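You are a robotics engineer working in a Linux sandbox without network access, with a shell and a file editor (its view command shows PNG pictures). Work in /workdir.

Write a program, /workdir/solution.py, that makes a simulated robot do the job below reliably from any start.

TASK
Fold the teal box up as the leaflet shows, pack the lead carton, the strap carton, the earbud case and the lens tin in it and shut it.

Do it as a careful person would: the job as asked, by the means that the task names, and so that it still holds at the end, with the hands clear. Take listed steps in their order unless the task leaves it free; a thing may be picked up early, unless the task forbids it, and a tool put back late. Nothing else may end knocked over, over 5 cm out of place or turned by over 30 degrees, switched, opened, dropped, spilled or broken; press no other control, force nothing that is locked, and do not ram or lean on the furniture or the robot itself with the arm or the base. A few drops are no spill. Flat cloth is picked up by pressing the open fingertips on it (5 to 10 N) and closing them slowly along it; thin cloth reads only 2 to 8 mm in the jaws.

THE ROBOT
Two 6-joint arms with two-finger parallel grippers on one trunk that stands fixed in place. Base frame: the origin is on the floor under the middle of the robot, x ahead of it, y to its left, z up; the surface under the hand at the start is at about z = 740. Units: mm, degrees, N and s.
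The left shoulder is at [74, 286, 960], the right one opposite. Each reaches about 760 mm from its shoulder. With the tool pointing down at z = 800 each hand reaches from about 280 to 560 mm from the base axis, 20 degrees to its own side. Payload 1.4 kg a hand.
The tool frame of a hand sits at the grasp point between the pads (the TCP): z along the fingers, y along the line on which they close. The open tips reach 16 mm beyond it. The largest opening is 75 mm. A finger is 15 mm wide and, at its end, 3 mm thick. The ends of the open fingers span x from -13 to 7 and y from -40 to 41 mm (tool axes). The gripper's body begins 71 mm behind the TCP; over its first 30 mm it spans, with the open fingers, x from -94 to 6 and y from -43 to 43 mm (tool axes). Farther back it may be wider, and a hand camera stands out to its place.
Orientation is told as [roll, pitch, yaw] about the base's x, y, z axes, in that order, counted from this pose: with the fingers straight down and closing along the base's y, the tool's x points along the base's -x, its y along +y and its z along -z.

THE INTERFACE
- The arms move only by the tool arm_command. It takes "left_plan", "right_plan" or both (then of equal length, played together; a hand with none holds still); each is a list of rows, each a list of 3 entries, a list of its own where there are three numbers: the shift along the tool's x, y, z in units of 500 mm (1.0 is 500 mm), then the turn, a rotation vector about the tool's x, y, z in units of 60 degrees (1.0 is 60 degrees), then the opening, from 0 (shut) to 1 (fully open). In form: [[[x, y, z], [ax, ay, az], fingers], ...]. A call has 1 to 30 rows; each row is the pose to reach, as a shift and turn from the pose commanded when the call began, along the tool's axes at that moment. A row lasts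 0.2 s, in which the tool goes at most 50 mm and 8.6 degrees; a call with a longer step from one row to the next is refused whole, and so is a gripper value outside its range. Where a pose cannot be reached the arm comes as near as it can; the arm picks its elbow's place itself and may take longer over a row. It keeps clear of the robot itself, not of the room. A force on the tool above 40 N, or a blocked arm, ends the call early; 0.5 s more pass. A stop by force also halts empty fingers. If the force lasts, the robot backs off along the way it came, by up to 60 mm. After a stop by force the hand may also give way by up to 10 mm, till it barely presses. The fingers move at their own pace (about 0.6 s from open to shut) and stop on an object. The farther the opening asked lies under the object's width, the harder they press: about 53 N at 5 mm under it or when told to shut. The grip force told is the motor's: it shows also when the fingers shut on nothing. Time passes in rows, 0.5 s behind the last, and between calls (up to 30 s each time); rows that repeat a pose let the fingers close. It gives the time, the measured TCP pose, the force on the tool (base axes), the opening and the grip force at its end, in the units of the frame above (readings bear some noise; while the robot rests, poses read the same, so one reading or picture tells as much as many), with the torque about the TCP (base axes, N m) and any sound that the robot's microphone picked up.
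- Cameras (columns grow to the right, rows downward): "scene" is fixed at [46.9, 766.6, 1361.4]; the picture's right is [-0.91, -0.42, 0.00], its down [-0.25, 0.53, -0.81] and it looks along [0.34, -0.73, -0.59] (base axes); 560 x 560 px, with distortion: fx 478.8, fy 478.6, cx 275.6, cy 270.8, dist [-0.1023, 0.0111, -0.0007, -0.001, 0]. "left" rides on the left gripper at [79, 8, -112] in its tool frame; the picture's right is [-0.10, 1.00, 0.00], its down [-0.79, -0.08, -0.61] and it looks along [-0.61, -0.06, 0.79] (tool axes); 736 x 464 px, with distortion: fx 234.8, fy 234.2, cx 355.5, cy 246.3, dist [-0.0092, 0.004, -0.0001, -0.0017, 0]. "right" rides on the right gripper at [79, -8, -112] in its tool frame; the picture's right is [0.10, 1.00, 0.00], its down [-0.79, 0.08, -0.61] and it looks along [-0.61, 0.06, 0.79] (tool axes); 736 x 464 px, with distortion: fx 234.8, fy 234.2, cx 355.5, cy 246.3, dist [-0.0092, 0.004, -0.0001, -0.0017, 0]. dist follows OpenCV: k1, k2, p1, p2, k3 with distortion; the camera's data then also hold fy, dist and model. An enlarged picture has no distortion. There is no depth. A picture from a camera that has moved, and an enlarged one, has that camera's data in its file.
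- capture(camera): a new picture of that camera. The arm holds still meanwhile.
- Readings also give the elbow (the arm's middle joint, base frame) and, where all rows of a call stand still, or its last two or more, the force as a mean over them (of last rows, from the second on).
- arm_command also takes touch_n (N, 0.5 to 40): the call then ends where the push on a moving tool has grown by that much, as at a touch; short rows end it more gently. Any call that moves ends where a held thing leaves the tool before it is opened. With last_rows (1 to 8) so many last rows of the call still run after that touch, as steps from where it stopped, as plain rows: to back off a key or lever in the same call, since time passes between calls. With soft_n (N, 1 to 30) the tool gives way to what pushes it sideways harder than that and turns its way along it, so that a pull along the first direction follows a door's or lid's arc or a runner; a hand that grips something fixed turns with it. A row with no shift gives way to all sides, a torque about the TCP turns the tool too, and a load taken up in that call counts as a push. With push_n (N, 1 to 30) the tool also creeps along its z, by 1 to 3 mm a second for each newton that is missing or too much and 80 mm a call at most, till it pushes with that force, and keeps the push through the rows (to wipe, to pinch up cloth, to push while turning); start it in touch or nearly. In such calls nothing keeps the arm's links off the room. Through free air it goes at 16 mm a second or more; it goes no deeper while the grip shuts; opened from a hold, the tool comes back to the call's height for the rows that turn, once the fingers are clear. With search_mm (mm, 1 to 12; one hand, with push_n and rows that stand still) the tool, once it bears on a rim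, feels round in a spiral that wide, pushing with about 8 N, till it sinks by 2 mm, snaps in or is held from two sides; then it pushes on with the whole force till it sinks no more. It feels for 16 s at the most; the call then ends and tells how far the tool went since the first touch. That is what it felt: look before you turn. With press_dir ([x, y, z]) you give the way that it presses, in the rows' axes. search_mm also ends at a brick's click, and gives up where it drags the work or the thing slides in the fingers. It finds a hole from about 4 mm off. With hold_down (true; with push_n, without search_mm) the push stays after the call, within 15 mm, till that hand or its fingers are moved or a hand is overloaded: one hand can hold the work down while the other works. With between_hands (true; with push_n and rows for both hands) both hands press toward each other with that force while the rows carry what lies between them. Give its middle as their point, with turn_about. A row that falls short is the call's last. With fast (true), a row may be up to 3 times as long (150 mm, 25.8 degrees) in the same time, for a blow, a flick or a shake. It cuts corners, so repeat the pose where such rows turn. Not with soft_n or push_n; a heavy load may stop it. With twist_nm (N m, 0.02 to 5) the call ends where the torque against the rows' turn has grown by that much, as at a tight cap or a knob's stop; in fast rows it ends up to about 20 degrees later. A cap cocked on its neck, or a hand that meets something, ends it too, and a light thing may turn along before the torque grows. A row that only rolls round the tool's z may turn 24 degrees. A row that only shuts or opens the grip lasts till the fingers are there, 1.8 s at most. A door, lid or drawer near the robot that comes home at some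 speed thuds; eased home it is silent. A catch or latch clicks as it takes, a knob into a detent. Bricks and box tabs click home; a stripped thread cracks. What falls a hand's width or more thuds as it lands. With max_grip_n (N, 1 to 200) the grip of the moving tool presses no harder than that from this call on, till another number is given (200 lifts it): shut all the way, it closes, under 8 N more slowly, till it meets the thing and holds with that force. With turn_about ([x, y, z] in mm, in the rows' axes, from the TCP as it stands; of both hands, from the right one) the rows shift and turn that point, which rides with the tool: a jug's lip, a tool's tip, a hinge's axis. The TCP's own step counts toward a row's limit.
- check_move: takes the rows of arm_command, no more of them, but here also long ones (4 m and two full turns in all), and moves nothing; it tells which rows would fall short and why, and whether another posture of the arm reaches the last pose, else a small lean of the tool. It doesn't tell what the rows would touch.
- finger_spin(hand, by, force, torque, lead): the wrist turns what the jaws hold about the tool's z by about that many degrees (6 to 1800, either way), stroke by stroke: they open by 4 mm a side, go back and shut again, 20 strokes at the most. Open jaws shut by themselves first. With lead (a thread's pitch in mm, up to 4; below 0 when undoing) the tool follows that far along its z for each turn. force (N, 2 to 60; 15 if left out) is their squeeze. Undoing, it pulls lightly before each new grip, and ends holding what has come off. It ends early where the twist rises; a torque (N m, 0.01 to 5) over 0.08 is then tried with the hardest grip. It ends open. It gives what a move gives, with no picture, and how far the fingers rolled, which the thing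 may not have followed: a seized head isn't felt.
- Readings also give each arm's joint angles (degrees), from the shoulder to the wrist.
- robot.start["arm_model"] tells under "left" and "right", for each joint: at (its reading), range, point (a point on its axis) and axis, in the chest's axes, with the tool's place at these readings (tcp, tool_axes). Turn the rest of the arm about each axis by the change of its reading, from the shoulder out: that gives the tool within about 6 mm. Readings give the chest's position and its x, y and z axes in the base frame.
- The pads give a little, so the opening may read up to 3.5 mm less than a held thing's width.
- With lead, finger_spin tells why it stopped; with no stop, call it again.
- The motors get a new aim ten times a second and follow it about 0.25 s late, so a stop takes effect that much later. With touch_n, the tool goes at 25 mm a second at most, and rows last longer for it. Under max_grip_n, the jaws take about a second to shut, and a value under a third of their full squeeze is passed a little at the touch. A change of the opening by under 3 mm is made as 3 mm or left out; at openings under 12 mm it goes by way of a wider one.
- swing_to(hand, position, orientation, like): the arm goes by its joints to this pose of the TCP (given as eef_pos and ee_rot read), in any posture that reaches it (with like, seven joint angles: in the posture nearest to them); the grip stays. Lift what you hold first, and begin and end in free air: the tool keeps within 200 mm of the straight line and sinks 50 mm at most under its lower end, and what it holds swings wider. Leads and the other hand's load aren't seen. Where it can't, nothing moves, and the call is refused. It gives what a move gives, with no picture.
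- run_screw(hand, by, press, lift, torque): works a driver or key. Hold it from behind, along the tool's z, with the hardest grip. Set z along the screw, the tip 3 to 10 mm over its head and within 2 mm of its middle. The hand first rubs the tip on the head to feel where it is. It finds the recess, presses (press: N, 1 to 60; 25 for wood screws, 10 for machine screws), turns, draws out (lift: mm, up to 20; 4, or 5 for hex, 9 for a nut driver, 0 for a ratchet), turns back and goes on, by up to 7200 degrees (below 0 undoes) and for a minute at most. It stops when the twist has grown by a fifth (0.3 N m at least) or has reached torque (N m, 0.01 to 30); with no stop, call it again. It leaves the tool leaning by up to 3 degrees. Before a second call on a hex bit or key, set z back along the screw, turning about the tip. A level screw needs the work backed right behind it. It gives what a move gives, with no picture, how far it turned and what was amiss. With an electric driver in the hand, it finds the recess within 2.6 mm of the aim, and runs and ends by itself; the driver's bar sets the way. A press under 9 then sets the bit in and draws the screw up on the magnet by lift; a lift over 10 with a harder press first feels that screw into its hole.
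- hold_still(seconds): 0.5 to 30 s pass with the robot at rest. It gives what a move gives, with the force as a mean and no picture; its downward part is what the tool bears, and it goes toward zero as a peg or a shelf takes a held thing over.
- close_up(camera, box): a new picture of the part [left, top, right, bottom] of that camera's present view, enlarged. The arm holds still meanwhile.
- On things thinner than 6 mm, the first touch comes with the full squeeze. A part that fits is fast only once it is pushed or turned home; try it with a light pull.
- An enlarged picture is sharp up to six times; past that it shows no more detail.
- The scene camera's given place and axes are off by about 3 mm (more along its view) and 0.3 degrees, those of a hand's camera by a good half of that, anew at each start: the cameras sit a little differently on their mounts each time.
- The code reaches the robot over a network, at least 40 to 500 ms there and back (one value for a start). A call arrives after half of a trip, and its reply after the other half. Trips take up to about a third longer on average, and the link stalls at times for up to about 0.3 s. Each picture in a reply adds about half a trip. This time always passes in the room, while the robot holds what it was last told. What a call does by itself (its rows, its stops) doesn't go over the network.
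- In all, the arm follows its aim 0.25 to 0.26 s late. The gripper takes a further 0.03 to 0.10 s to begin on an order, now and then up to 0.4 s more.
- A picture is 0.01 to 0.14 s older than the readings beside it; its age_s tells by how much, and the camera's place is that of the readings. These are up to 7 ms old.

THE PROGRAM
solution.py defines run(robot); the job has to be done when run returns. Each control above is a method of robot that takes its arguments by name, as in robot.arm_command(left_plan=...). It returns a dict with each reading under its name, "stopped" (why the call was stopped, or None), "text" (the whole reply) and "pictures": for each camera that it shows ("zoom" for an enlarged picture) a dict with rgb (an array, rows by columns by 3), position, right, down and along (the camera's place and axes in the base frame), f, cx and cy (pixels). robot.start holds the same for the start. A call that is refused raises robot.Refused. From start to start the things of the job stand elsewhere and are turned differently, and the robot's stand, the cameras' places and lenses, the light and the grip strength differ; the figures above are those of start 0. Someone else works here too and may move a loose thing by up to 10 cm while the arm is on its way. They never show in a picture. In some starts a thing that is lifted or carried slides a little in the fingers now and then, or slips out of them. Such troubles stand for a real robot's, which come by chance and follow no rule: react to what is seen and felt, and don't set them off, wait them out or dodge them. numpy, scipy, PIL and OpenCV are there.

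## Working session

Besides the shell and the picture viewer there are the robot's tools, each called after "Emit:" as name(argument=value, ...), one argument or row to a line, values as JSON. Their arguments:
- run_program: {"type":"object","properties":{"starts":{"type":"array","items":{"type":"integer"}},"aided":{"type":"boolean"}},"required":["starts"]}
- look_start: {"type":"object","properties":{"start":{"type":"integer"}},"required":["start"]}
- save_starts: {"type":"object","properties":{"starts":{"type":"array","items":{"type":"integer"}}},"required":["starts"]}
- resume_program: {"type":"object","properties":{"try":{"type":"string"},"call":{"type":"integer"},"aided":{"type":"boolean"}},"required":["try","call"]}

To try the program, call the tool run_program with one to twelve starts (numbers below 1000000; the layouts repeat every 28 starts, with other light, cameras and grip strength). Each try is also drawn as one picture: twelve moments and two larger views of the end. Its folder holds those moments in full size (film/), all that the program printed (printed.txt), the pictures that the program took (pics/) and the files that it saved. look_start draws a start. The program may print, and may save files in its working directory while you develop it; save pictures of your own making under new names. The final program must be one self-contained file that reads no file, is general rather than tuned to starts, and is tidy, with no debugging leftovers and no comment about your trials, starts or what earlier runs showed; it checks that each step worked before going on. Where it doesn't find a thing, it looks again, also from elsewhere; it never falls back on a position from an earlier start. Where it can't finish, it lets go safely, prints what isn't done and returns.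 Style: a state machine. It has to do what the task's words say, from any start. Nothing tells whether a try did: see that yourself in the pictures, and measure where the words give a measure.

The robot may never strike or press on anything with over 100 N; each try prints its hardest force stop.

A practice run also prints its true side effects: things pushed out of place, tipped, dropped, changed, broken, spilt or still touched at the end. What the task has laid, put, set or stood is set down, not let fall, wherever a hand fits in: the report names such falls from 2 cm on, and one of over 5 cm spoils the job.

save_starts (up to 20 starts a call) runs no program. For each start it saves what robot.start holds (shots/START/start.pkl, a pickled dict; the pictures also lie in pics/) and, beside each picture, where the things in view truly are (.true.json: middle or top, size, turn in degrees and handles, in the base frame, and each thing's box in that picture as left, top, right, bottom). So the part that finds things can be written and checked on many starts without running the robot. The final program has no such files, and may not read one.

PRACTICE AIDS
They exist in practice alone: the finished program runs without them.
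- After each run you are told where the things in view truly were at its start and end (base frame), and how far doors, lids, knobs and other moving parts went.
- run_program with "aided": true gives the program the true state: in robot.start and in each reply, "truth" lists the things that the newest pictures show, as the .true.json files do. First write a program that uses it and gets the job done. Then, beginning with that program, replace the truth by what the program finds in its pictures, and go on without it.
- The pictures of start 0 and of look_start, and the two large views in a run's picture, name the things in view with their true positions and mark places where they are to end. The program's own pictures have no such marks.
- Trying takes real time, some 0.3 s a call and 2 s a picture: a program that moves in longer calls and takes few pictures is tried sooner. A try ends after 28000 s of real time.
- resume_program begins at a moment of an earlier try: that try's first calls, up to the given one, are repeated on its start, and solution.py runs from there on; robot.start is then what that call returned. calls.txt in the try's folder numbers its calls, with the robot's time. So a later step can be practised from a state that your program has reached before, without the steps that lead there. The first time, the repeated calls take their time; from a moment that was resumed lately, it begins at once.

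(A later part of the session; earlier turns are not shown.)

View /workdir/runs/142_start143/film.png

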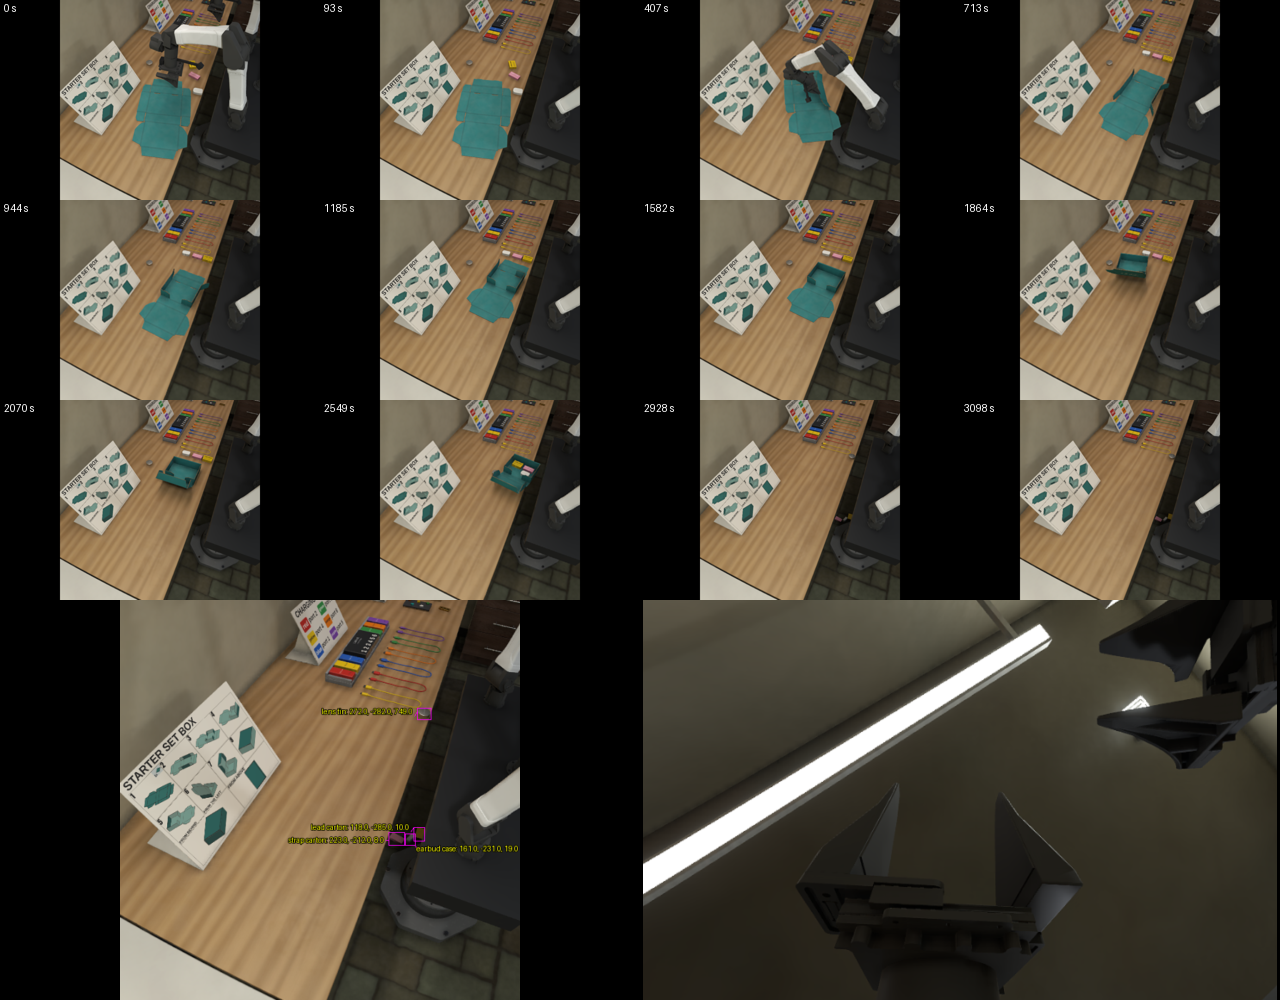

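View /workdir/runs/142_start141/film.png

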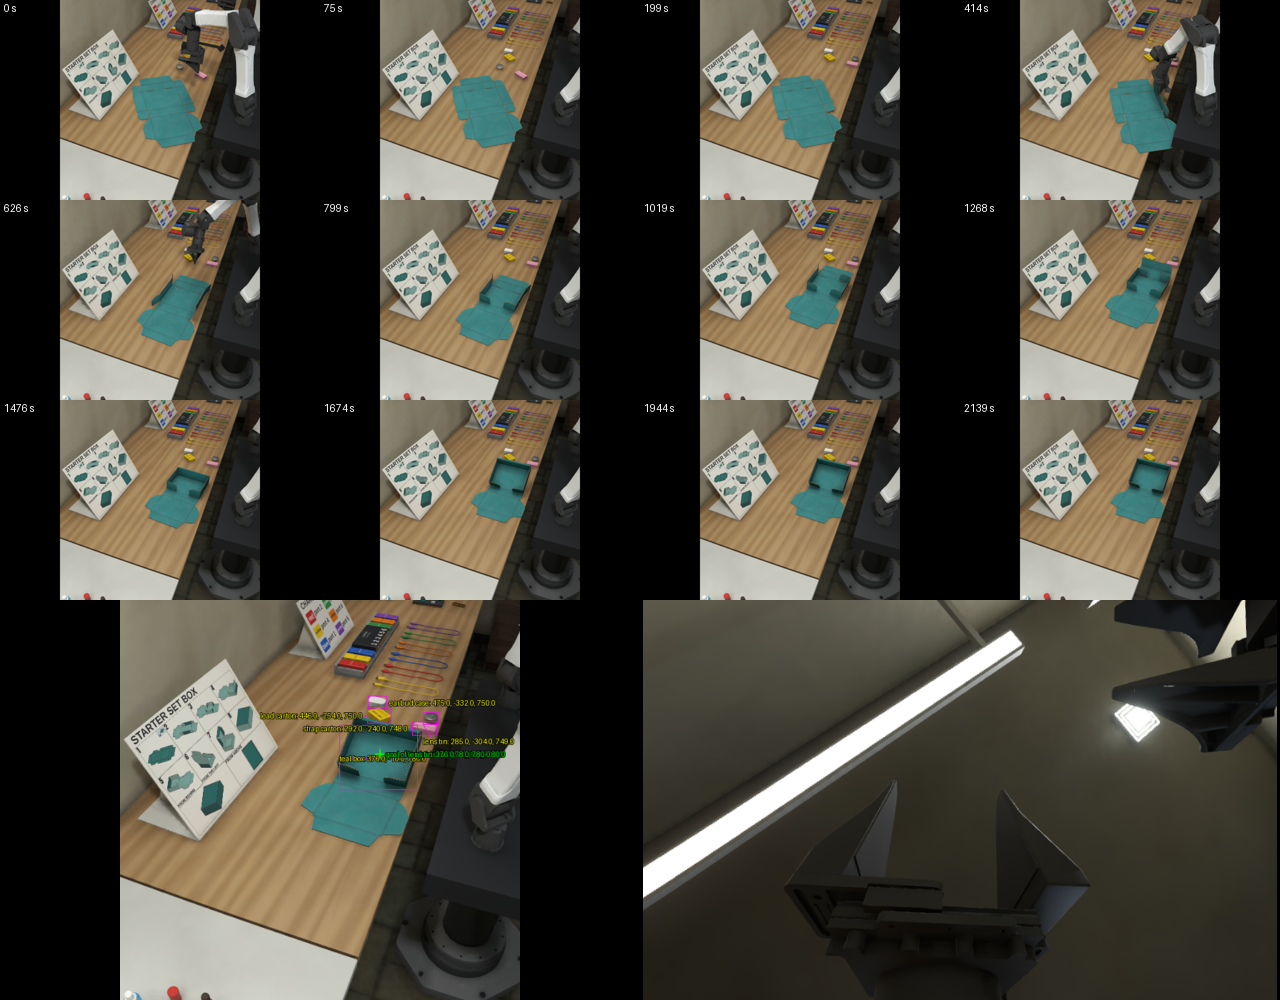

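```bash
cd /workdir && cat src/d_bench.py
```

```text
# ---------------------------------------------------------------- the bench

KEPT = 0.585            # share of a fold that a crease keeps
SETTING = 6.0           # seconds that it takes to set
CLEAR = 120.0           # height at which the fingertips pass over the walls
GRIND = 0.45            # friction of the card on the table

# Joint angles at which a hand's camera sees the middle of the table, each time from another side.
POSTURES = {
    "left": ((50, 20, 105, 15, 115, 100), (35, 35, 60, 65, 85, 75), (-10, 10, 105, 60, 50, 35),
             (-15, 5, 105, 55, 70, -10), (45, 5, 130, 50, 125, -75)),
    "right": ((55, 25, 95, 30, 115, 20), (10, 5, 125, 15, 60, -15), (10, 20, 100, 30, 55, -40),
              (5, 25, 95, 40, 50, -20), (-5, 20, 125, 70, 40, 35)),
}


def leaning(camera_side, lean=0.0):
    """Fingers down, the camera on the given side, and the hand leaning to that side."""
    return tool(heading(camera_side) - 180, -lean)


def finger(tip, R, side, gap, push=ZERO):
    """The way point that puts the fingertip on the given side of the hand at tip."""
    half = R[:, 1] * np.sign(R[:, 1] @ side) * gap / 2
    return At(tip - half, R, gap, push, half)


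def drawn_back(at, length):
    return at._replace(tip=at.tip - at.R[:, 2] * length)


class Bench:
    """The arms, and what is known of the table, the box and the things."""

    def __init__(self, robot):
        self.arms = Arms(robot)
        self.left, self.right = self.arms.left, self.arms.right
        self.scene = Picture(robot.start["pictures"]["scene"])
        self.edge = None            # x of the table's near edge
        self.box = Frame(t=W * TABLE_Z)
        self.angles = dict.fromkeys(HINGES, 0.0)
        self.back_set = False
        self.pinches = 0            # holds on the front wall since it was last pressed home
        self.things = {}
        self.packed = set()
        self.misses = Counter()     # attempts in a row that have not got a thing or a flap into the hand
        self.turns = Counter()      # attempts to pack each thing

    def panel(self, name, **angles):
        """Where a panel is in the box's frame, with these hinges at other angles."""
        return panel_frames(WORLD, {**self.angles, **angles})[name]

    def in_box(self, at):
        """A way point of the base frame, in the box's frame."""
        return at._replace(tip=self.box.inverse()(at.tip), R=self.box.R.T @ at.R)

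    def tip(self, arm):
        return arm.aim_in(self.box).t

    def own_side(self, arm):
        return V * np.sign(self.box.R[1, 1]) * (1 if arm is self.left else -1)

    def choose(self, arm, plan, options):
        """The first option for which the arm reaches all of the plan's way points."""
        for option in options:
            if arm.reaches(self.box, plan(option)):
                return option
        raise Trouble(f"the {arm.name} hand cannot reach the place")

    # ---- moving

    def move(self, arm, *way, **options):
        self.arms.move(self.box, {arm: way}, **options)

    def wait(self, seconds=SETTING):
        self.arms.call("hold_still", seconds=seconds)

    def drawn_in(self, arm, at):
        """The way point, moved towards the shoulder or away from it as far as the arm needs."""
        home = unit((self.box.inverse()(arm.chain.points[0]) - at.tip) * (1, 1, 0))
        shift = self.choose(arm, lambda shift: [at._replace(tip=at.tip + home * shift)],
                            (0, 15, -15, 30, -30, 45, -45, 60, 80, 100))
        return at._replace(tip=at.tip + home * shift)

    def rise(self, arm, height=CLEAR):
        now = arm.aim_in(self.box)
        if now.t[2] < height - 10:
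            self.move(arm, At(push=ZERO), self.drawn_in(arm, At(now.t + W * (height - now.t[2]), now.R)), speed=25)

    def travel(self, arm, at, height=CLEAR):
        """Up, over and down to a way point."""
        self.rise(arm, height)
        above = at._replace(tip=at.tip + W * max(height - at.tip[2], 0))
        self.arms.swing(self.box, {arm: self.drawn_in(arm, above)})
        self.move(arm, at)

    def park(self, *arms):
        """Take the arms up and away, the higher hand first."""
        for arm in sorted(arms, key=lambda arm: -self.tip(arm)[2]):
            if np.abs(arm.aim - PARKED).max() > 1:
                self.rise(arm)
                self.arms.play({arm: arm.by_joints(PARKED, arm.gap)})
            if arm.astray:
                self.arms.anchor(arm)

    def let_all_go(self):
        """Open both hands where they are, draw them back and park them."""
        for arm in (self.right, self.left):
            arm.start_over()
            now = arm.aim_in(self.box)
            if arm.opening > 25 and arm.squeeze > 10:
                self.attempt(self.move, arm, At(now.t * (1, 1, 0) + W * 8), speed=8)
            if arm.opening > 0.5:
                self.attempt(self.move, arm, *[At(gap=min(OPEN, arm.opening + 22))] * 4, max_grip_n=200)
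            now = arm.aim_in(self.box)
            if now.t[2] < 260:
                self.attempt(self.move, arm, drawn_back(At(now.t + W * 8, now.R), 50), speed=12)
                self.attempt(self.rise, arm, 230)
            self.attempt(self.arms.play, {arm: arm.by_joints(PARKED, arm.gap)})
            self.attempt(self.arms.anchor, arm)

    def attempt(self, action, *arguments, **options):
        try:
            action(*arguments, **options)
        except SETBACKS:
            self.left.start_over()
            self.right.start_over()

    # ---- looking

    def overview(self, middle, reach):
        """An enlarged picture of the scene camera that takes in a part of the table."""
        self.park(self.left, self.right)
        corners = self.scene.project(middle + vec(*reach) * list(product((-1, 1), (-1, 1), (0, 1))))
        low, high = np.maximum(corners.min(0), 0), np.minimum(corners.max(0), self.scene.width)
        half = (high - low).max() / 2
        centre = np.clip((low + high) / 2, half, self.scene.width - half)
        return self.arms.picture("scene", [*(centre - half), *(centre + half)])

    def view_from(self, arm, x, y, lean=15):
        """A picture of that hand, from high over a place on the table."""
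        home = unit((arm.chain.points[0] - vec(x, y, 0)) * (1, 1, 0))
        views = [self.in_box(At(vec(x, y, TABLE_Z + 245) + home * nearer, leaning(home, lean + more), OPEN))
                 for more in (0, 6, 12, 18) for nearer in (0, 30, -30)]
        self.travel(arm, self.choose(arm, lambda at: [at], views))
        return self.arms.picture(arm.name)

    def locate(self, ranges={}):
        """Find the box afresh, the hinges given being anywhere in their ranges; the hands' cameras stand in for the scene's."""
        self.park(self.left, self.right)
        self.scene = self.arms.picture("scene")
        yaws = range(0, 360, 45) if self.edge is None else self.box.yaw + vec(0, -35, 35)
        for arm, place in ((None, None), (self.left, (340, 160)), (self.right, (340, -90))):
            picture = self.view_from(arm, *place) if arm else self.scene
            self.park(self.left, self.right)
            pose, merit = find_box(picture, self.angles, ranges, yaws)
            if merit > 0.4:
                fit = measure_box(picture if arm else self.overview(pose(V * 50), (170, 240, 60)), pose, self.angles, ranges)
                if fit.share > 0.5:
                    self.box = fit.pose.laid_flat()
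                    return fit
        raise Trouble("the box is not to be seen")

    def look(self, arm, ranges={}):
        """Find the box, and the angles of the hinges given, in a picture of that hand."""
        fit = measure_box(self.arms.picture(arm.name), self.box.laid_flat(), self.angles, ranges)
        if not fit.good:
            raise Trouble(f"the {arm.name} hand does not see the box as expected")
        self.box = fit.pose
        self.angles.update({name: fit.angles[name] for name in ranges})

    def examine(self, ranges, views):
        """Find the box, and measure its hinges from one of the views; failing that, the first measure has to do."""
        fits = [self.locate(ranges)]
        for at, arm in [(at, arm) for at in views for arm in (self.right, self.left) if arm.reaches(self.box, [at])][:2]:
            self.travel(arm, at, 150)
            close = measure_box(self.arms.picture(arm.name), self.box, self.angles, ranges)
            self.park(arm)
            if close.good:
                fits.append(close)
                break
        ears = {name: agreed_angle(fits, name, *ranges[name]) for name in ranges if name.endswith("ear")}
        note("ears", *ears.values())
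        wall = LOCKED if fits[-1].angles["front"] > UPRIGHT else SPRUNG if self.angles["front"] > UPRIGHT else {}
        self.angles = {**fits[-1].angles, **ears, **wall}

    def calibrate(self):
        """Find how far the joints and the scene camera are off, from pictures of the flat blank."""
        before, views = self.locate().pose, []
        for k, arm in enumerate((self.left, self.right)):
            for posture in POSTURES[arm.name]:
                self.arms.play({arm: arm.by_joints(vec(*posture), 0.0)})
                picture = self.arms.picture(arm.name)
                fit = measure_box(picture, aligned(picture, self.box, self.angles), self.angles, {}, ROUGH)
                if fit.matched > 100 and fit.share > 0.7:
                    views.append((k, arm.chain, arm.joints - arm.chain.offsets, arm.tip_in(fit.pose) @ Frame(t=-W * TIP)))
            self.park(arm)
        seen = self.locate().pose
        if apart(before, seen)[0] > 4 or min(sum(view[0] == k for view in views) for k in (0, 1)) < 3:
            raise Trouble("the pictures of the blank do not agree")

        def box_at(shift):
            return Frame.on_table(*(vec(*seen.t[:2], seen.yaw) + shift))

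        def misses(values):
            parts = [values / np.r_[[2.0] * 12, 8, 8, 1]]
            for k, chain, joints, tcp in views:
                reckoned, sighted = chain.forward(joints + values[6 * k:6 * k + 6])[0], box_at(values[12:]) @ tcp
                parts += [reckoned.t - sighted.t, 4 * to_rotvec(reckoned.R @ sighted.R.T)]
            return np.concatenate(parts)

        best = least_squares(misses, np.zeros(15), loss="soft_l1")
        note("calibrated", len(views), best.x, np.sqrt(np.mean(best.fun[15:] ** 2)))
        self.left.chain.offsets, self.right.chain.offsets = best.x[:6], best.x[6:12]
        self.arms.scene_correction = box_at(best.x[12:]) @ seen.inverse() @ self.arms.scene_correction

    # ---- holding and shifting the box

    @staticmethod
    def check_grip(arm, thickness=CARD):
        if not -2.0 < arm.opening - thickness < 3.5 or arm.opening < 1:
            raise Trouble(f"the {arm.name} hand has not got the card between its pads")

    def bear_down(self, arm, at, force):
        """Press with that force where the hand stands; the readings correct the first guess."""
        self.move(arm, *[at._replace(push=-W * push) for push in (0, 0, 1, 2, 3.5, force * 0.8)], speed=3)
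        force = force * 0.8 + np.clip(force - arm.force[2], -8, 8)
        self.move(arm, At(push=-W * force, lever=at.lever))
        return force

    def press_on(self, arm, at, force):
        """Come down on the card along the fingers, and press; returns the force told."""
        self.travel(arm, drawn_back(at, 90), 100)
        self.look(arm)
        self.move(arm, at._replace(tip=at.tip + W * 12))
        return self.bear_down(arm, at, force)

    def hold(self, arm, spot, force, leans=(22, 27, 32, 16, 10)):
        """Hold the box down at a spot with the shut fingers; returns the force told."""
        def way(lean):
            at = At(spot + W * (CARD + 6 * sin(lean)), leaning(self.own_side(arm), lean), 0.0)
            return at, drawn_back(at, 90)

        return self.press_on(arm, way(self.choose(arm, way, leans))[0], force)

    def against(self, arm, way, holder, force, **options):
        """Lead one hand along the way while the holder takes up its push."""
        counter = [At(push=-W * force - 0.5 * at.push * (1, 1, 0)) for at in way]
        self.arms.move(self.box, {arm: way, holder: counter}, **options)

    def slide(self, goal):
        """Slide the flat blank to a place, with the fingertips on its bottom; it does not turn that way."""
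        arm, follows = self.left, 0.7       # the share of the hand's way that the card goes along
        for _ in range(5):
            start, distance = self.box.t, np.linalg.norm(goal - self.box.t)
            if distance < 18:
                return
            shift = self.box.R.T @ unit(goal - start) * min(distance / follows, 130)
            home = unit(self.box.inverse()(arm.chain.points[0]) * (1, 1, 0))

            def way(option):
                nearer, lean, bearing = option
                on = At(V * 25 + home * nearer + W * (CARD + 6 * sin(lean)), leaning(turn(W, bearing) @ home, lean), 0.0)
                return [on._replace(tip=on.tip + step) for step in (ZERO, shift, W * 80, shift + W * 80)]

            on, end = way(self.choose(arm, way, product((0, 40), (15, 25, 5, 33), (0, 30, -30))))[:2]
            down = self.press_on(arm, on, 10)
            self.move(arm, At(push=unit(shift) * GRIND * 10 - W * down), At(end.tip), At(push=-W * down), At(push=ZERO), speed=12)
            self.locate()
            follows = np.clip(np.linalg.norm(self.box.t - start) / np.linalg.norm(shift), 0.5, 1)
        raise Trouble("the blank does not slide to its place")

    def on_the_way(self, at, goal):
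        """Way points for a hand that holds the box and brings it to a pose."""
        count = int(max(vec(*apart(self.box, goal)) / (40, 12))) + 1
        steps = [self.box.inverse() @ between(self.box, goal, share) for share in np.arange(1, count + 1) / count]
        return [At(step(at.tip), step.R @ at.R, push=ZERO) for step in steps]

    def carry(self, arm, goal):
        """Bring the box to a pose over the table, by what the hand has in its grip."""
        held = arm.aim_in(self.box)
        self.move(arm, *self.on_the_way(At(held.t, held.R), goal), speed=12, spin=4)
        self.box = goal
        self.arms.settle(arm)
```

```bash
cd /workdir && sed -n '/^def roll_over/,$p' src/e_folds.py
```

```text
def roll_over(bench, arm, along):
    """Push the inner wall over the ears and down, with the front wall between the open fingers."""
    def rolling(front, top, inner, radius, tilt, gap, push, off=0.0):
        frame = bench.panel("inner", front=front, top=top, inner=inner)
        return finger(frame(along + V * (-136.3 - radius) - W * (off + 1.5)), turn(U, tilt) @ leaning(NEAR, -10),
                      V, gap, frame.R[:, 2] * push)

    now = [bench.angles["front"], *ROLL_OVER.bent(ROLL_OVER.angle(bench)).values()]
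    bench.travel(arm, rolling(*now, 60, 20, 56, 0, 15))
    bench.look(arm)
    bench.move(arm, rolling(*now, 38, 20, 56, 0, 12))
    bench.arms.settle(arm)
    bench.move(arm, rolling(*now, 38, 20, 56, 0), *[rolling(*np.maximum(now, stop[:3]), *stop[3:]) for stop in ROLL],
               speed=5, spin=3)


def roll_back(bench, arm, along):
    """The same for a wall whose creases have set: the outer finger stands it up before the inner one bears on it."""
    def behind(front, radius, tilt, gap, push, off=0.0):
        tip = bench.panel("front", front=front)(along + V * (-76.7 - radius) - W * off)
        return finger(tip, turn(U, tilt) @ leaning(NEAR, -10), -V, gap, V * push)

    first = behind(bench.angles["front"], 38, 38, 70, 0, 7)
    bench.travel(arm, drawn_back(first, 50))
    bench.look(arm)
    bench.move(arm, first)
    bench.move(arm, behind(72, 38, 30, 62, 2), behind(90, 38, 20, 52, 3.5), behind(90, 26, 0, 38, 3.5), speed=5, spin=3)


def astride_wall(height, gap, push=0.0, v=-73.4):
    """The way point for the fingers on both sides of the double wall; at its lowest the gripper's body bears on it."""
    R = leaning(NEAR, np.interp(height, (26, 90), (-25, -15)))
    return At(NEAR * 65 + vec(0, v, height), R, gap, -W * push, R @ vec(-85, 0, -87) * (height < 20))


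def come_astride(bench):
    bench.travel(bench.right, astride_wall(90, 32.0))
    bench.look(bench.right)
    bench.move(bench.right, astride_wall(26, 32.0), speed=10)


def press_home(bench):
    """Press the double wall all the way down, with the fingers off it, and come away."""
    bench.move(bench.right, At(gap=17.0), At(), astride_wall(15, 17.0, 24), speed=3)
    bench.wait(3)
    bench.move(bench.right, astride_wall(22, 17.0), At(gap=44.0), At(), astride_wall(90, 44.0))
    bench.pinches = 0


def can_press_front(bench):
    return bench.right.reaches(bench.box, [astride_wall(90, 0.0), astride_wall(26, 0.0), astride_wall(15, 0.0, 24)], STRETCHED)


def press_front(bench):
    """Each hold on the locked wall works it up a little; this undoes that."""
    come_astride(bench)
    press_home(bench)


def lock_front(bench):
    """Roll the inner wall in, and press the double wall down till its tabs click home."""
    arm = bench.right
    set_up(bench, "front")
    hold_by_back(bench)
    if bench.angles["front"] < UPRIGHT:
        bench.arms.clicks = 0
        (roll_over if bench.angles["top"] < 32 else roll_back)(bench, arm, NEAR * 65)
        bench.angles.update(front=55, top=min(bench.angles["top"] + 14, SPRUNG["top"]), inner=80)
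        bench.move(arm, astride_wall(26, 30.0, 5, v=-66), speed=4)
    else:
        come_astride(bench)
    bench.move(arm, *[astride_wall(26, 0.0)] * 5, speed=4)
    note("pinched", arm.opening, bench.arms.clicks)
    if not 5 < arm.opening < 14:
        raise Trouble("the inner wall has not come in over the ears")
    bench.wait(3)
    bench.move(arm, *[At(gap=13.0)] * 3)
    for push in (14, 20, 24, 27, 27, 27):
        if bench.arms.clicks < 2:
            bench.move(arm, *[astride_wall(15, 13.0, push)] * 4, speed=3)
            bench.move(arm, *[At(gap=0.0)] * 5, *[At(gap=13.0)] * 5)
            note("press", push, arm.tip_in(bench.box).t, arm.force, arm.opening, bench.arms.clicks)
    press_home(bench)
    if bench.arms.clicks:
        bench.angles.update(LOCKED)


def on_front(gap=0.0, lean=15, along=0.0):
    """The way point for a hold on the locked front wall."""
    return At(vec(along, -73.4, 26), leaning(NEAR, lean), gap, ZERO)


def take_front(bench, arm, at):
    bench.pinches += 1
    bench.travel(arm, drawn_back(at._replace(gap=40.0), 70))
    bench.look(arm)
    bench.move(arm, drawn_back(at._replace(gap=40.0), 45), at._replace(gap=40.0))
    bench.arms.settle(arm)
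    bench.move(arm, *[at] * 4)
    bench.check_grip(arm, 9.0)


def leave_front(bench, arm, at):
    """Let go so widely that the wall cannot wedge between the fingers, should it spring open."""
    bench.move(arm, at, at._replace(gap=OPEN), At(), At(), drawn_back(at._replace(gap=OPEN), 70))


def present(bench, name):
    """Have the right hand hold the box by its front wall, where a step needs it."""
    arm = bench.right
    clear_way(bench)
    if bench.pinches > 4 and can_press_front(bench):
        press_front(bench)
    take_front(bench, arm, on_front())
    bench.carry(arm, stance(bench, name))
    bench.move(arm, At(push=-W * 10))
    bench.check_grip(arm, 9.0)


def hands_off(bench):
    bench.park(bench.left)
    leave_front(bench, bench.right, on_front())


def stand_tray(bench):
    """Have the box stand where it is packed and shut, with the hands free."""
    distance, angle = apart(bench.box, stance(bench, "lid"))
    if distance > 22 or angle > 7 or (bench.pinches and not can_press_front(bench)):
        present(bench, "lid")
        hands_off(bench)
        bench.locate()
    if bench.pinches:
        press_front(bench)
        bench.park(bench.right)


def crease_back(bench):
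    """Tip the tray over the back wall's crease, so that the lid comes off the table."""
    arm, hinge = bench.left, PANELS["back"].hinge

    def tipped(at, angle, push=0.0):
        frame = Frame.about(hinge, turn(U, -angle)) @ Frame(at.R, at.tip)
        return At(frame.t, frame.R, at.gap, -W * push, hinge - frame.t)

    def way(option):
        at = on_front(0.0, *option)
        return drawn_back(at, 70), at, tipped(at, 40), tipped(at, 80)

    set_up(bench, "front")
    at = on_front(0.0, *bench.choose(arm, way, product((15, 20, 25, 10), (-20, -40))))
    take_front(bench, arm, at)
    bench.move(arm, *[tipped(at, a, 1 + a * 0.11) for a in range(8, 81, 8)], speed=12, spin=4)
    bench.wait()
    bench.move(arm, *[tipped(at, a, max(0, (a - 45) / 4)) for a in range(70, -1, -10)], speed=14, spin=5)
    leave_front(bench, arm, at)
    bench.angles["back"] = 33
    bench.pinches += 8      # tipping loosens the wall as much as that many holds


def behind_lid(bench, back, lid, distance, slope, push=0.0, off=0.0):
    """The way point for the shut fingertips on the lid's outside, that far from its crease."""
    frame = bench.panel("lid", back=back, lid=lid)
    return At(frame(vec(0, 129.7 + distance, -3 - off)), turn(U, slope - 90) @ leaning(NEAR, 30), 0.0, frame.R[:, 2] * push)


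def go_behind_lid(bench, distance):
    """Bring the left hand's fingertips close behind the lid."""
    arm, near = bench.left, behind_lid(bench, bench.angles["back"], bench.angles["lid"], distance, 21, off=16)
    away = drawn_back(near, 165 - distance / 2)
    bench.travel(arm, bench.drawn_in(arm, away._replace(tip=away.tip + V * 20)), 210)
    bench.move(arm, drawn_back(near, 60), near)


def raise_back(bench):
    """Stand the back wall up by the lid, and let its crease set."""
    arm = bench.left
    present(bench, "lid")
    go_behind_lid(bench, 120)
    back, lid = bench.angles["back"], bench.angles["lid"]
    way = [(back, lid, 120, 21, 0), (50, 5, 110, 22, 1), (70, 15, 80, 25, 2), (80, 21, 60, 28, 3), (90, 26, 48, 30, 3.5)]
    bench.move(arm, *[behind_lid(bench, *stop) for stop in way], speed=10)
    bench.wait()
    way = [(70, 20, 70, 25, 1), (50, 15, 100, 22, 0), (35, 8, 120, 21, 0)]
    bench.move(arm, *[behind_lid(bench, *stop) for stop in way], speed=14)
    bench.move(arm, drawn_back(behind_lid(bench, *way[-1]), 100))
    bench.angles.update(back=44, lid=10)
    bench.back_set = True
    bench.rise(arm, 250)
    hands_off(bench)


def off_lid_edge(bench, grip, angles, gap):
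    """The way point in front of a grip on the lid's edge, as far from it as the arm reaches."""
    def way(option):
        return [grip.at(angles, gap, back=option[0])._replace(tip=grip.at(angles, back=option[0]).tip + NEAR * option[1])]

    return way(bench.choose(bench.left, way, product((110, 95, 80, 65, 50), (0, 20, -20))))[0]


def take_lid_edge(bench, grip, angles):
    """Close the left hand on a panel that hangs on the lid."""
    arm = bench.left
    bench.arms.swing(bench.box, {arm: off_lid_edge(bench, grip, angles, 44.0)})
    close_on(bench, arm, grip, angles)


def fold_wing(bench, name):
    """Turn a wing in, so far that it will slip inside the side wall; the hand leans so as not to jam on the lid."""
    arm = bench.left
    present(bench, name)
    for _ in range(2):
        if bench.angles[name] < WING_IN:
            grip, first, last = twist_plan(bench, arm, name, PANELS[name].outward * 122 + V * 238, V, 152, (-15, -8, 0))
            take_lid_edge(bench, grip, {name: first})
            twist(bench, arm, grip, first, last)
            bench.move(arm, off_lid_edge(bench, grip, {}, 30.0))
    hands_off(bench)


def fold_flap(bench):
    """Crease the lid's flap so far only that it will still press on the inner wall."""
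    arm, grip, names = bench.left, Grip(bench, "flap", vec(0, 300), V, NEAR, 20), ("back", "lid", "flap")
    present(bench, "lid")
    take_lid_edge(bench, grip, {})
    first, last, rest = vec(*[bench.angles[name] for name in names]), vec(22, 3, 104), vec(34, 9, 57)
    bench.move(arm, *[grip.at(dict(zip(names, stop))) for stop in np.linspace(first, last, 7)[1:]], speed=15)
    bench.wait(5)
    bench.move(arm, *[grip.at(dict(zip(names, stop))) for stop in np.linspace(last, rest, 4)[1:]])
    let_go(bench, arm, grip, dict(zip(names, rest)), back=40, gap=36.0)
    bench.move(arm, At(bench.tip(arm) + vec(-30, 70, 30), turn(U, -45) @ grip.at().R))
    hands_off(bench)
```

```bash
cd /workdir && cat src/f_things.py
```

```text
# ------------------------------------------------------------------ packing

TABLE = Frame.on_table(500, -140, 0)      # the part of the table that the right hand works on
TABLE_REACH = (340, 380)
PLACES = {"lead carton": (42, -26), "strap carton": (-42, -29), "earbud case": (-42, 28), "lens tin": (42, 33)}
BITE = 3.0                                # height of the fingertips over a thing's foot
ELBOW_ROOM = 22.0                         # kept free between the box and a thing
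SURE = 0.84                               # likeness from which a thing counts as found
ASIDE_LEANS = (10, 0, 20, 28, -10, -20)
RAKES = [(slope, 0, 20.0) for slope in (70, 60, 52)] + [(slope, -90, 0.0) for slope in (29, 25, 21)]   # slope, roll, opening
VIEWPOINTS = ((360, -260, 0), (380, -260, 15), (440, -80, 15), (330, -420, 15), (350, -120, 0))   # x, y, lean


def recognise(seen, doubtful=()):
    """The best of the sightings for each thing; a poor likeness will do for the doubtful tints."""
    found = {}
    for sighting in sorted(seen, key=lambda sighting: -sighting.likeness):
        if (sighting.likeness > (0.35 if THINGS[sighting.name].tint in doubtful else 0.75) and sighting.name not in found
                and all(apart(sighting.pose, other.pose)[0] > 25 for other in found.values())):
            found[sighting.name] = sighting
    note("seen", *[f"{name[:4]} {own.likeness:.2f}" for name, own in found.items()])
    return found


def survey(bench):
    """Find the things that are not yet packed, and return the pictures taken for that.

    Things that lie close together or half hidden are known by their outlines, where they were last seen.
    The right hand's camera looks for those that are not sure, and for those at which the hand has just missed.
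    """
    loose, floor = [name for name in THINGS if name not in bench.packed], bench.box(card_outlines(bench.angles)[0])

    def seen_in(picture):
        seen = [sighting for name in loose for sighting in sightings(picture, name, TABLE, TABLE_REACH)]
        for name in set(loose) & set(bench.things):
            pose = outlined(picture, THINGS[name], bench.things[name], 0.85)
            seen.append(Sighting(name, pose, SURE) if pose else Sighting(name, bench.things[name], 0.8))
        return [sighting for sighting in seen if not (bench.packed and depth_in(floor, sighting.pose.t) > 0)]

    pictures = [bench.overview(TABLE.t, (260, 280, 60))]
    seen = [sighting._replace(likeness=min(sighting.likeness, 0.82)) if bench.misses[sighting.name] % 2 else sighting
            for sighting in seen_in(pictures[0])]
    for place in VIEWPOINTS:
        if sum(sighting.likeness >= SURE for sighting in recognise(seen).values()) == len(loose):
            break
        pictures.append(bench.view_from(bench.right, *place))
        seen += seen_in(pictures[-1])
    bench.things = {name: sighting.pose for name, sighting in recognise(seen).items()}
    bench.park(bench.right)
    return pictures


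def sight(bench, arm, name):
    """Find a thing in a picture of the hand, close to where it is thought to be."""
    pose = outlined(bench.arms.picture(arm.name), THINGS[name], bench.things.pop(name), 0.6)
    if pose is None:
        raise Trouble(f"the {name} is no longer where it was")
    bench.things[name] = pose


def astride(pose, bearing, lean, height, gap=None):
    """The way point for the fingers on both sides of a thing; the bearing tells the camera's side."""
    return At(pose(W * (height + 6 * sin(abs(lean)))), leaning(turn(W, pose.yaw + bearing) @ U, lean), gap)


def grips_for(bench, arm, name, leans):
    """The bearings and leans with which the hand reaches a thing, the best first."""
    pose = bench.things[name]
    bearings = np.arange(0, 360, 30 if THINGS[name].round else 180)
    others = [other(THINGS[key].outline) for key, other in bench.things.items() if key != name]

    def room(bearing):
        tips = pose(np.outer((-38, 38), turn(W, bearing) @ V))
        return min([-depth_in(outline, tip) for outline in others for tip in tips] + [14])

    grips = sorted(product(bearings, leans), key=lambda grip: (-room(grip[0]), leans.index(grip[1])))
    return [(bearing, lean) for bearing, lean in grips
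            if arm.reaches(WORLD, [astride(pose, bearing, lean, height) for height in (BITE, 60)])]


def pick_up(bench, arm, name, bearing, lean):
    thing = THINGS[name]
    gap = min(OPEN, thing.width + 22)
    bench.misses[name] += 1
    bench.travel(arm, bench.in_box(astride(bench.things[name], bearing, lean, 70, OPEN)))
    sight(bench, arm, name)
    bench.arms.move(WORLD, {arm: [astride(bench.things[name], bearing, lean, 40, OPEN)]})
    bench.arms.settle(arm)
    sight(bench, arm, name)
    pose = bench.things[name]
    bench.arms.move(WORLD, {arm: [astride(pose, bearing, lean, height, gap) for height in (36, 30, BITE)]}, speed=8)
    if arm.tip_in(pose).t[2] - arm.aim_in(pose).t[2] > 8:
        raise Trouble(f"a finger has come down on something beside the {name}")
    bench.arms.settle(arm)
    bench.arms.move(WORLD, {arm: [At(gap=0.0)] * 6}, max_grip_n=30)
    note("picked", arm.opening, arm.squeeze)
    if abs(arm.opening + 1 - thing.width) > 4:
        raise Trouble(f"the {name} is not properly in the hand")
    bench.misses[name] = 0
    bench.arms.move(WORLD, {arm: [astride(pose, bearing, lean, 35)]}, speed=10)


def set_down(bench, arm, name, pose, bearing, lean):
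    """Lower the held thing to a pose, given in the box's frame, and let it go."""
    bench.move(arm, astride(pose, bearing, lean, max(bench.tip(arm)[2] - 8, 28)), astride(pose, bearing, lean, 28), speed=10)
    bench.arms.settle(arm)
    bench.move(arm, astride(pose, bearing, lean, BITE), speed=6)
    bench.move(arm, *[At(gap=THINGS[name].width + 9.0)] * 3, max_grip_n=200)
    bench.move(arm, astride(pose, bearing, lean, 70), speed=12)
    bench.things[name] = bench.box @ pose


def work_area(bench):
    """Points around all of the table that the box still needs."""
    now = card_outlines(bench.angles)
    flat = turning(bench) + [stance(bench, name) for name in BLANK_STANCES if not bench.back_set]
    return np.concatenate([bench.box(np.concatenate(now))] + [pose(BLANK) for pose in flat]
                          + [stance(bench, name)(now[0]) for name in STANCES if name not in BLANK_STANCES])


def clearance(area, name, pose):
    return -max(depth_in(area, point) for point in pose(THINGS[name].outline[::2]))


def free_table(bench, pictures, name):
    """A map of the table with a cell for each millimetre: 1 where nothing lies but the named thing."""
    shift, eye = vec(*TABLE_REACH, 0) - TABLE.t, pictures[0].camera.t
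    wood = [picture.from_above(TABLE, TABLE_REACH)(picture.tints()["wood"]) for picture in pictures]
    free = cv2.morphologyEx(np.uint8(np.any(wood, 0)), cv2.MORPH_CLOSE, np.ones((4, 4)))
    free[:, :max(int(bench.edge - 15 + shift[0]), 0)] = 0
    for key, pose in bench.things.items():
        top = pose(THINGS[key].outline * 1.3 + W * THINGS[key].height)
        behind = top + (top - eye) * THINGS[key].height / (eye - top)[:, 2:]
        free[filled(free.shape, hull_of(np.r_[top, behind] + shift))] = 1
    for key, pose in bench.things.items():
        if key != name:
            free[filled(free.shape, hull_of(pose(THINGS[key].outline * 1.1) + shift))] = 0
    return free


def read_map(table, points):
    cells = (np.asarray(points) - TABLE.t)[..., :2] + TABLE_REACH
    return Picture.sample(table, cells)


def free_spots(bench, pictures, name):
    """Places for a thing that are out of the box's way: first those with room to spare, and of these the nearest."""
    thing, area, table = THINGS[name], work_area(bench), free_table(bench, pictures, name)
    spots = sorted((vec(x, y, TABLE_Z) for x in range(260, 620, 8) for y in range(-150, -500, -8)),
                   key=lambda spot: spot[0] + abs(spot[1] + 235))
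    for spare in (12, 4):
        free = cv2.erode(table, np.ones((thing.width + 32 + spare, thing.length + spare)))
        for spot, is_free in zip(spots, read_map(free, spots)):
            if is_free and clearance(area, name, Frame(t=spot)) > ELBOW_ROOM + spare:
                yield spot


def put_aside(bench, pictures, name):
    """Bring a thing to a place where it is out of the way and easy to take; the hand looks for one if need be."""
    arm = bench.right
    grips = grips_for(bench, arm, name, ASIDE_LEANS)
    if not grips:
        return rake(bench, pictures, name)
    for last_resort in (False, True):
        for spot in free_spots(bench, pictures + [bench.view_from(arm, *VIEWPOINTS[0])] if last_resort else pictures, name):
            for bearing, lean in grips[:8]:
                pose, leans = Frame(turn(W, 180 - bearing), spot), (lean, max(lean, 14) if last_resort else 14)
                if arm.reaches(WORLD, [astride(pose, bearing, own, height) for own in leans for height in (BITE, 70)]):
                    pick_up(bench, arm, name, bearing, lean)
                    bench.arms.move(WORLD, {arm: [astride(pose, bearing, lean, 38)]}, speed=25)
                    return set_down(bench, arm, name, bench.box.inverse() @ pose, bearing, lean)
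    raise Trouble(f"there is no room for the {name}")


def rake(bench, pictures, name):
    """Draw a thing towards the arm over free table, with the fingertips on its top."""
    arm, start, height = bench.right, bench.things[name].t, THINGS[name].height
    shoulder = arm.chain.points[0] * (1, 1, 0) + W * TABLE_Z
    outward = unit(start - shoulder)
    room = cv2.distanceTransform(free_table(bench, pictures, name), cv2.DIST_L2, 3)
    needed = min(read_map(room, [start])[0] - 3, 44)

    def merit(pull):
        radius, end_room = np.linalg.norm(start + pull - shoulder), read_map(room, [start + pull])[0]
        return -max(radius, 450) + 3 * min(end_room, 60) - 0.1 * np.linalg.norm(pull)

    pulls = [turn(W, bearing) @ outward * length for bearing in range(70, 291, 10) for length in range(30, 300, 15)]
    pull = max((pull for pull in pulls if read_map(room, start + np.outer(np.linspace(0, 1, 30), pull)).min() > needed),
               key=merit, default=None)
    if pull is None or merit(pull) < merit(ZERO) + 20:
        others = {apart(pose, Frame(t=start - outward * 60))[0]: key for key, pose in bench.things.items() if key != name}
        if not others or not grips_for(bench, arm, others[min(others)], ASIDE_LEANS):
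            raise Trouble(f"the {name} cannot be drawn into reach")
        return put_aside(bench, pictures, others[min(others)])

    def way(option):
        short, (slope, roll, gap) = option
        R = leaning(-outward, 0) @ turn(V, slope - 90) @ turn(W, roll)
        top = bench.things[name].t - outward * short + W * (height + (2 if roll else 6 * cos(slope)))
        return [At(top - outward * 50 + W * 60, R, gap), At(top - outward * 15 + W * 25, R), At(top + W * 12, R), At(top, R),
                At(top + pull * (0.4 if roll else 1), R)]

    option = bench.choose(arm, lambda option: list(map(bench.in_box, way(option))), product((0, 8, 14), RAKES))
    note("rake", name, option[0], option[1], pull)
    bench.travel(arm, bench.in_box(way(option)[0]))
    sight(bench, arm, name)
    bench.arms.move(WORLD, {arm: way(option)[1:2]})
    sight(bench, arm, name)
    *_, over, on, end = way(option)
    bench.arms.move(WORLD, {arm: [over, on, At(push=-W * 6), end, At(push=ZERO)]}, speed=8)
    bench.rise(arm, 80)


def clear_way(bench):
    """Take the things off the part of the table that the box needs."""
    for _ in range(20):
        pictures, area = survey(bench), work_area(bench)
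        in_the_way = [name for name, pose in bench.things.items() if clearance(area, name, pose) < ELBOW_ROOM]
        if not in_the_way:
            return
        shoulder = bench.right.chain.points[0]
        put_aside(bench, pictures, min(in_the_way, key=lambda name: np.linalg.norm(bench.things[name].t - shoulder)))
    raise Trouble("the things do not get out of the box's way")


def place_for(name, bearing):
    return Frame(turn(W, heading(NEAR) - bearing), (*PLACES[name], CARD))


def take_stock(bench):
    """See which things lie in the box, with the right hand's camera."""
    arm = bench.right
    bench.travel(arm, bench.drawn_in(arm, At(vec(0, 0, 100), leaning(NEAR, 5), OPEN)), 100)
    bench.look(arm)
    floor = bench.box @ Frame(t=W * CARD)
    picture = bench.arms.picture(arm.name)
    seen = [sighting for name in THINGS for sighting in sightings(picture, name, floor, (125, 110))]
    found = recognise(seen, doubtful=("yellow", "pink"))
    bench.packed = {name for name, own in found.items() if (np.abs(floor.inverse()(own.pose.t)) < (85, 65, 1)).all()}


def pack_one(bench):
    """Put the next thing in the box, or else where that can be done from; one that keeps failing has to wait."""
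    arm, pictures = bench.right, survey(bench)
    if not bench.things:
        raise Trouble("nowhere to be seen: " + ", ".join(name for name in THINGS if name not in bench.packed))
    name = min((name for name in THINGS if name in bench.things), key=lambda name: bench.turns[name] // 3)
    bench.turns[name] += 1
    for bearing, lean in grips_for(bench, arm, name, (8, 14, 20, 0)):
        place = place_for(name, bearing)
        if arm.reaches(bench.box, [astride(place, bearing, lean, height) for height in (BITE, 80)]):
            pick_up(bench, arm, name, bearing, lean)
            bench.travel(arm, astride(place, bearing, lean, 74), 74)
            bench.look(arm)
            set_down(bench, arm, name, place, bearing, lean)
            return take_stock(bench)
    put_aside(bench, pictures, name)


def pack(bench):
    stand_tray(bench)
    take_stock(bench)
    for _ in range(24):
        if len(bench.packed) == len(THINGS):
            return
        pack_one(bench)
    raise Trouble("not all things are in the box")
```

```bash
cd /workdir && ls runs/142_start143/pics | grep png | tail -75 | tr '\n' ' '; echo; awk 'NR>=850' runs/142_start143/calls.txt | cut -c1-170 | head -150
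```

```text
658_right.png 660_zoom.png 663_right.png 686_scene.png 687_zoom.png 690_right.png 692_zoom.png 695_right.png 716_scene.png 717_zoom.png 720_right.png 725_right.png 735_right.png 736_right.png 740_zoom.png 743_right.png 746_right.png 755_right.png 764_right.png 765_right.png 769_zoom.png 772_right.png 775_right.png 782_right.png 791_right.png 792_right.png 796_zoom.png 799_right.png 802_right.png 810_right.png 820_right.png 821_right.png 825_zoom.png 829_right.png 831_right.png 836_zoom.png 839_right.png 841_right.png 846_zoom.png 849_right.png 851_right.png 856_zoom.png 860_right.png 862_right.png 867_zoom.png 870_right.png 872_right.png 877_zoom.png 881_right.png 883_right.png 889_zoom.png 893_right.png 896_right.png 904_right.png 915_scene.png 916_zoom.png 919_left.png 921_zoom.png 924_right.png 929_right.png 932_right.png 940_scene.png 941_zoom.png 944_left.png 946_zoom.png 949_right.png 954_right.png 957_right.png 970_zoom.png 973_right.png 981_scene.png 984_left.png 988_right.png 996_zoom.png 999_right.png 
850 2552.3 s arm_command
851 2553.4 s arm_command
852 2554.6 s swing_to
853 2555.0 s capture
854 2556.7 s close_up
855 2567.6 s arm_command
856 2568.8 s arm_command
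857 2569.1 s capture
858 2578.6 s arm_command
859 2579.0 s close_up
860 2586.3 s arm_command
861 2587.4 s arm_command
862 2587.9 s capture
863 2595.0 s arm_command
864 2603.2 s arm_command
865 2604.8 s arm_command
866 2606.3 s arm_command
867 2606.7 s capture
868 2608.5 s arm_command
869 2609.8 s arm_command
870 2610.2 s capture
871 2612.3 s arm_command
872 2614.3 s arm_command
873 2621.5 s arm_command
874 2623.6 s arm_command
875 2624.7 s swing_to
876 2625.9 s arm_command
877 2627.1 s swing_to
878 2627.5 s capture
879 2629.3 s close_up
880 2640.6 s arm_command
881 2641.8 s arm_command
882 2642.2 s capture
883 2651.7 s arm_command
884 2652.1 s close_up
885 2659.2 s arm_command
886 2660.3 s arm_command
887 2660.8 s capture
888 2667.9 s arm_command
889 2676.1 s arm_command
890 2677.7 s arm_command
891 2679.2 s arm_command
892 2679.6 s capture
893 2681.3 s arm_command
894 2682.7 s arm_command
895 2683.1 s capture
896 2685.7 s arm_command
897 2687.1 s arm_command
898 2689.2 s arm_command
899 2691.0 s arm_command
900 2694.4 s arm_command
901 2695.7 s arm_command
902 2697.0 s arm_command
903 2699.0 s arm_command
904 2700.7 s arm_command
905 2702.9 s arm_command
906 2704.4 s arm_command
907 2710.7 s arm_command
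908 2711.1 s close_up
909 2717.1 s arm_command
910 2718.4 s arm_command
911 2718.8 s capture
912 2720.9 s arm_command
913 2723.0 s arm_command
914 2724.9 s arm_command
915 2730.7 s arm_command
916 2731.9 s swing_to
917 2733.1 s arm_command
918 2734.2 s swing_to
919 2734.6 s capture
920 2741.6 s arm_command
921 2742.7 s arm_command
922 2743.2 s capture
923 2749.3 s arm_command
924 2756.4 s arm_command
925 2757.6 s arm_command
926 2757.9 s capture
927 2763.9 s arm_command
928 2766.7 s arm_command
929 2767.9 s arm_command
930 2769.0 s swing_to
931 2770.8 s arm_command
932 2771.9 s arm_command
933 2773.0 s swing_to
934 2773.5 s close_up
935 2779.5 s arm_command
936 2780.8 s arm_command
937 2781.3 s capture
938 2783.4 s arm_command
939 2785.4 s arm_command
940 2787.3 s arm_command
941 2793.2 s arm_command
942 2794.3 s swing_to
943 2796.1 s arm_command
944 2797.3 s arm_command
945 2798.4 s swing_to
946 2798.8 s capture
947 2806.2 s arm_command
948 2807.3 s arm_command
949 2807.7 s capture
950 2813.7 s arm_command
951 2821.0 s arm_command
952 2822.3 s arm_command
953 2822.8 s capture
954 2828.8 s arm_command
955 2831.9 s arm_command
956 2833.1 s arm_command
957 2834.2 s swing_to
958 2835.9 s arm_command
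959 2837.2 s arm_command
960 2838.3 s swing_to
961 2838.7 s close_up
962 2844.7 s arm_command
963 2846.0 s arm_command
964 2846.5 s capture
965 2848.6 s arm_command
966 2850.5 s arm_command
967 2852.5 s arm_command
968 2858.3 s arm_command
969 2859.4 s swing_to
970 2861.2 s arm_command
971 2862.3 s arm_command
972 2863.5 s swing_to
973 2863.9 s capture
974 2871.0 s arm_command
975 2872.2 s arm_command
976 2872.6 s capture
977 2878.8 s arm_command
978 2885.6 s arm_command
979 2886.8 s arm_command
980 2887.2 s capture
981 2893.2 s arm_command
982 2896.1 s arm_command
983 2897.5 s arm_command
984 2898.6 s swing_to
985 2900.3 s arm_command
986 2901.4 s arm_command
987 2902.6 s swing_to
988 2903.0 s close_up
989 2909.2 s arm_command
990 2910.5 s arm_command
991 2910.9 s capture
992 2913.0 s arm_command
993 2914.9 s arm_command
994 2916.9 s arm_command
995 2922.7 s arm_command
996 2923.9 s swing_to
997 2925.6 s arm_command
998 2926.8 s arm_command
999 2928.0 s swing_to
```

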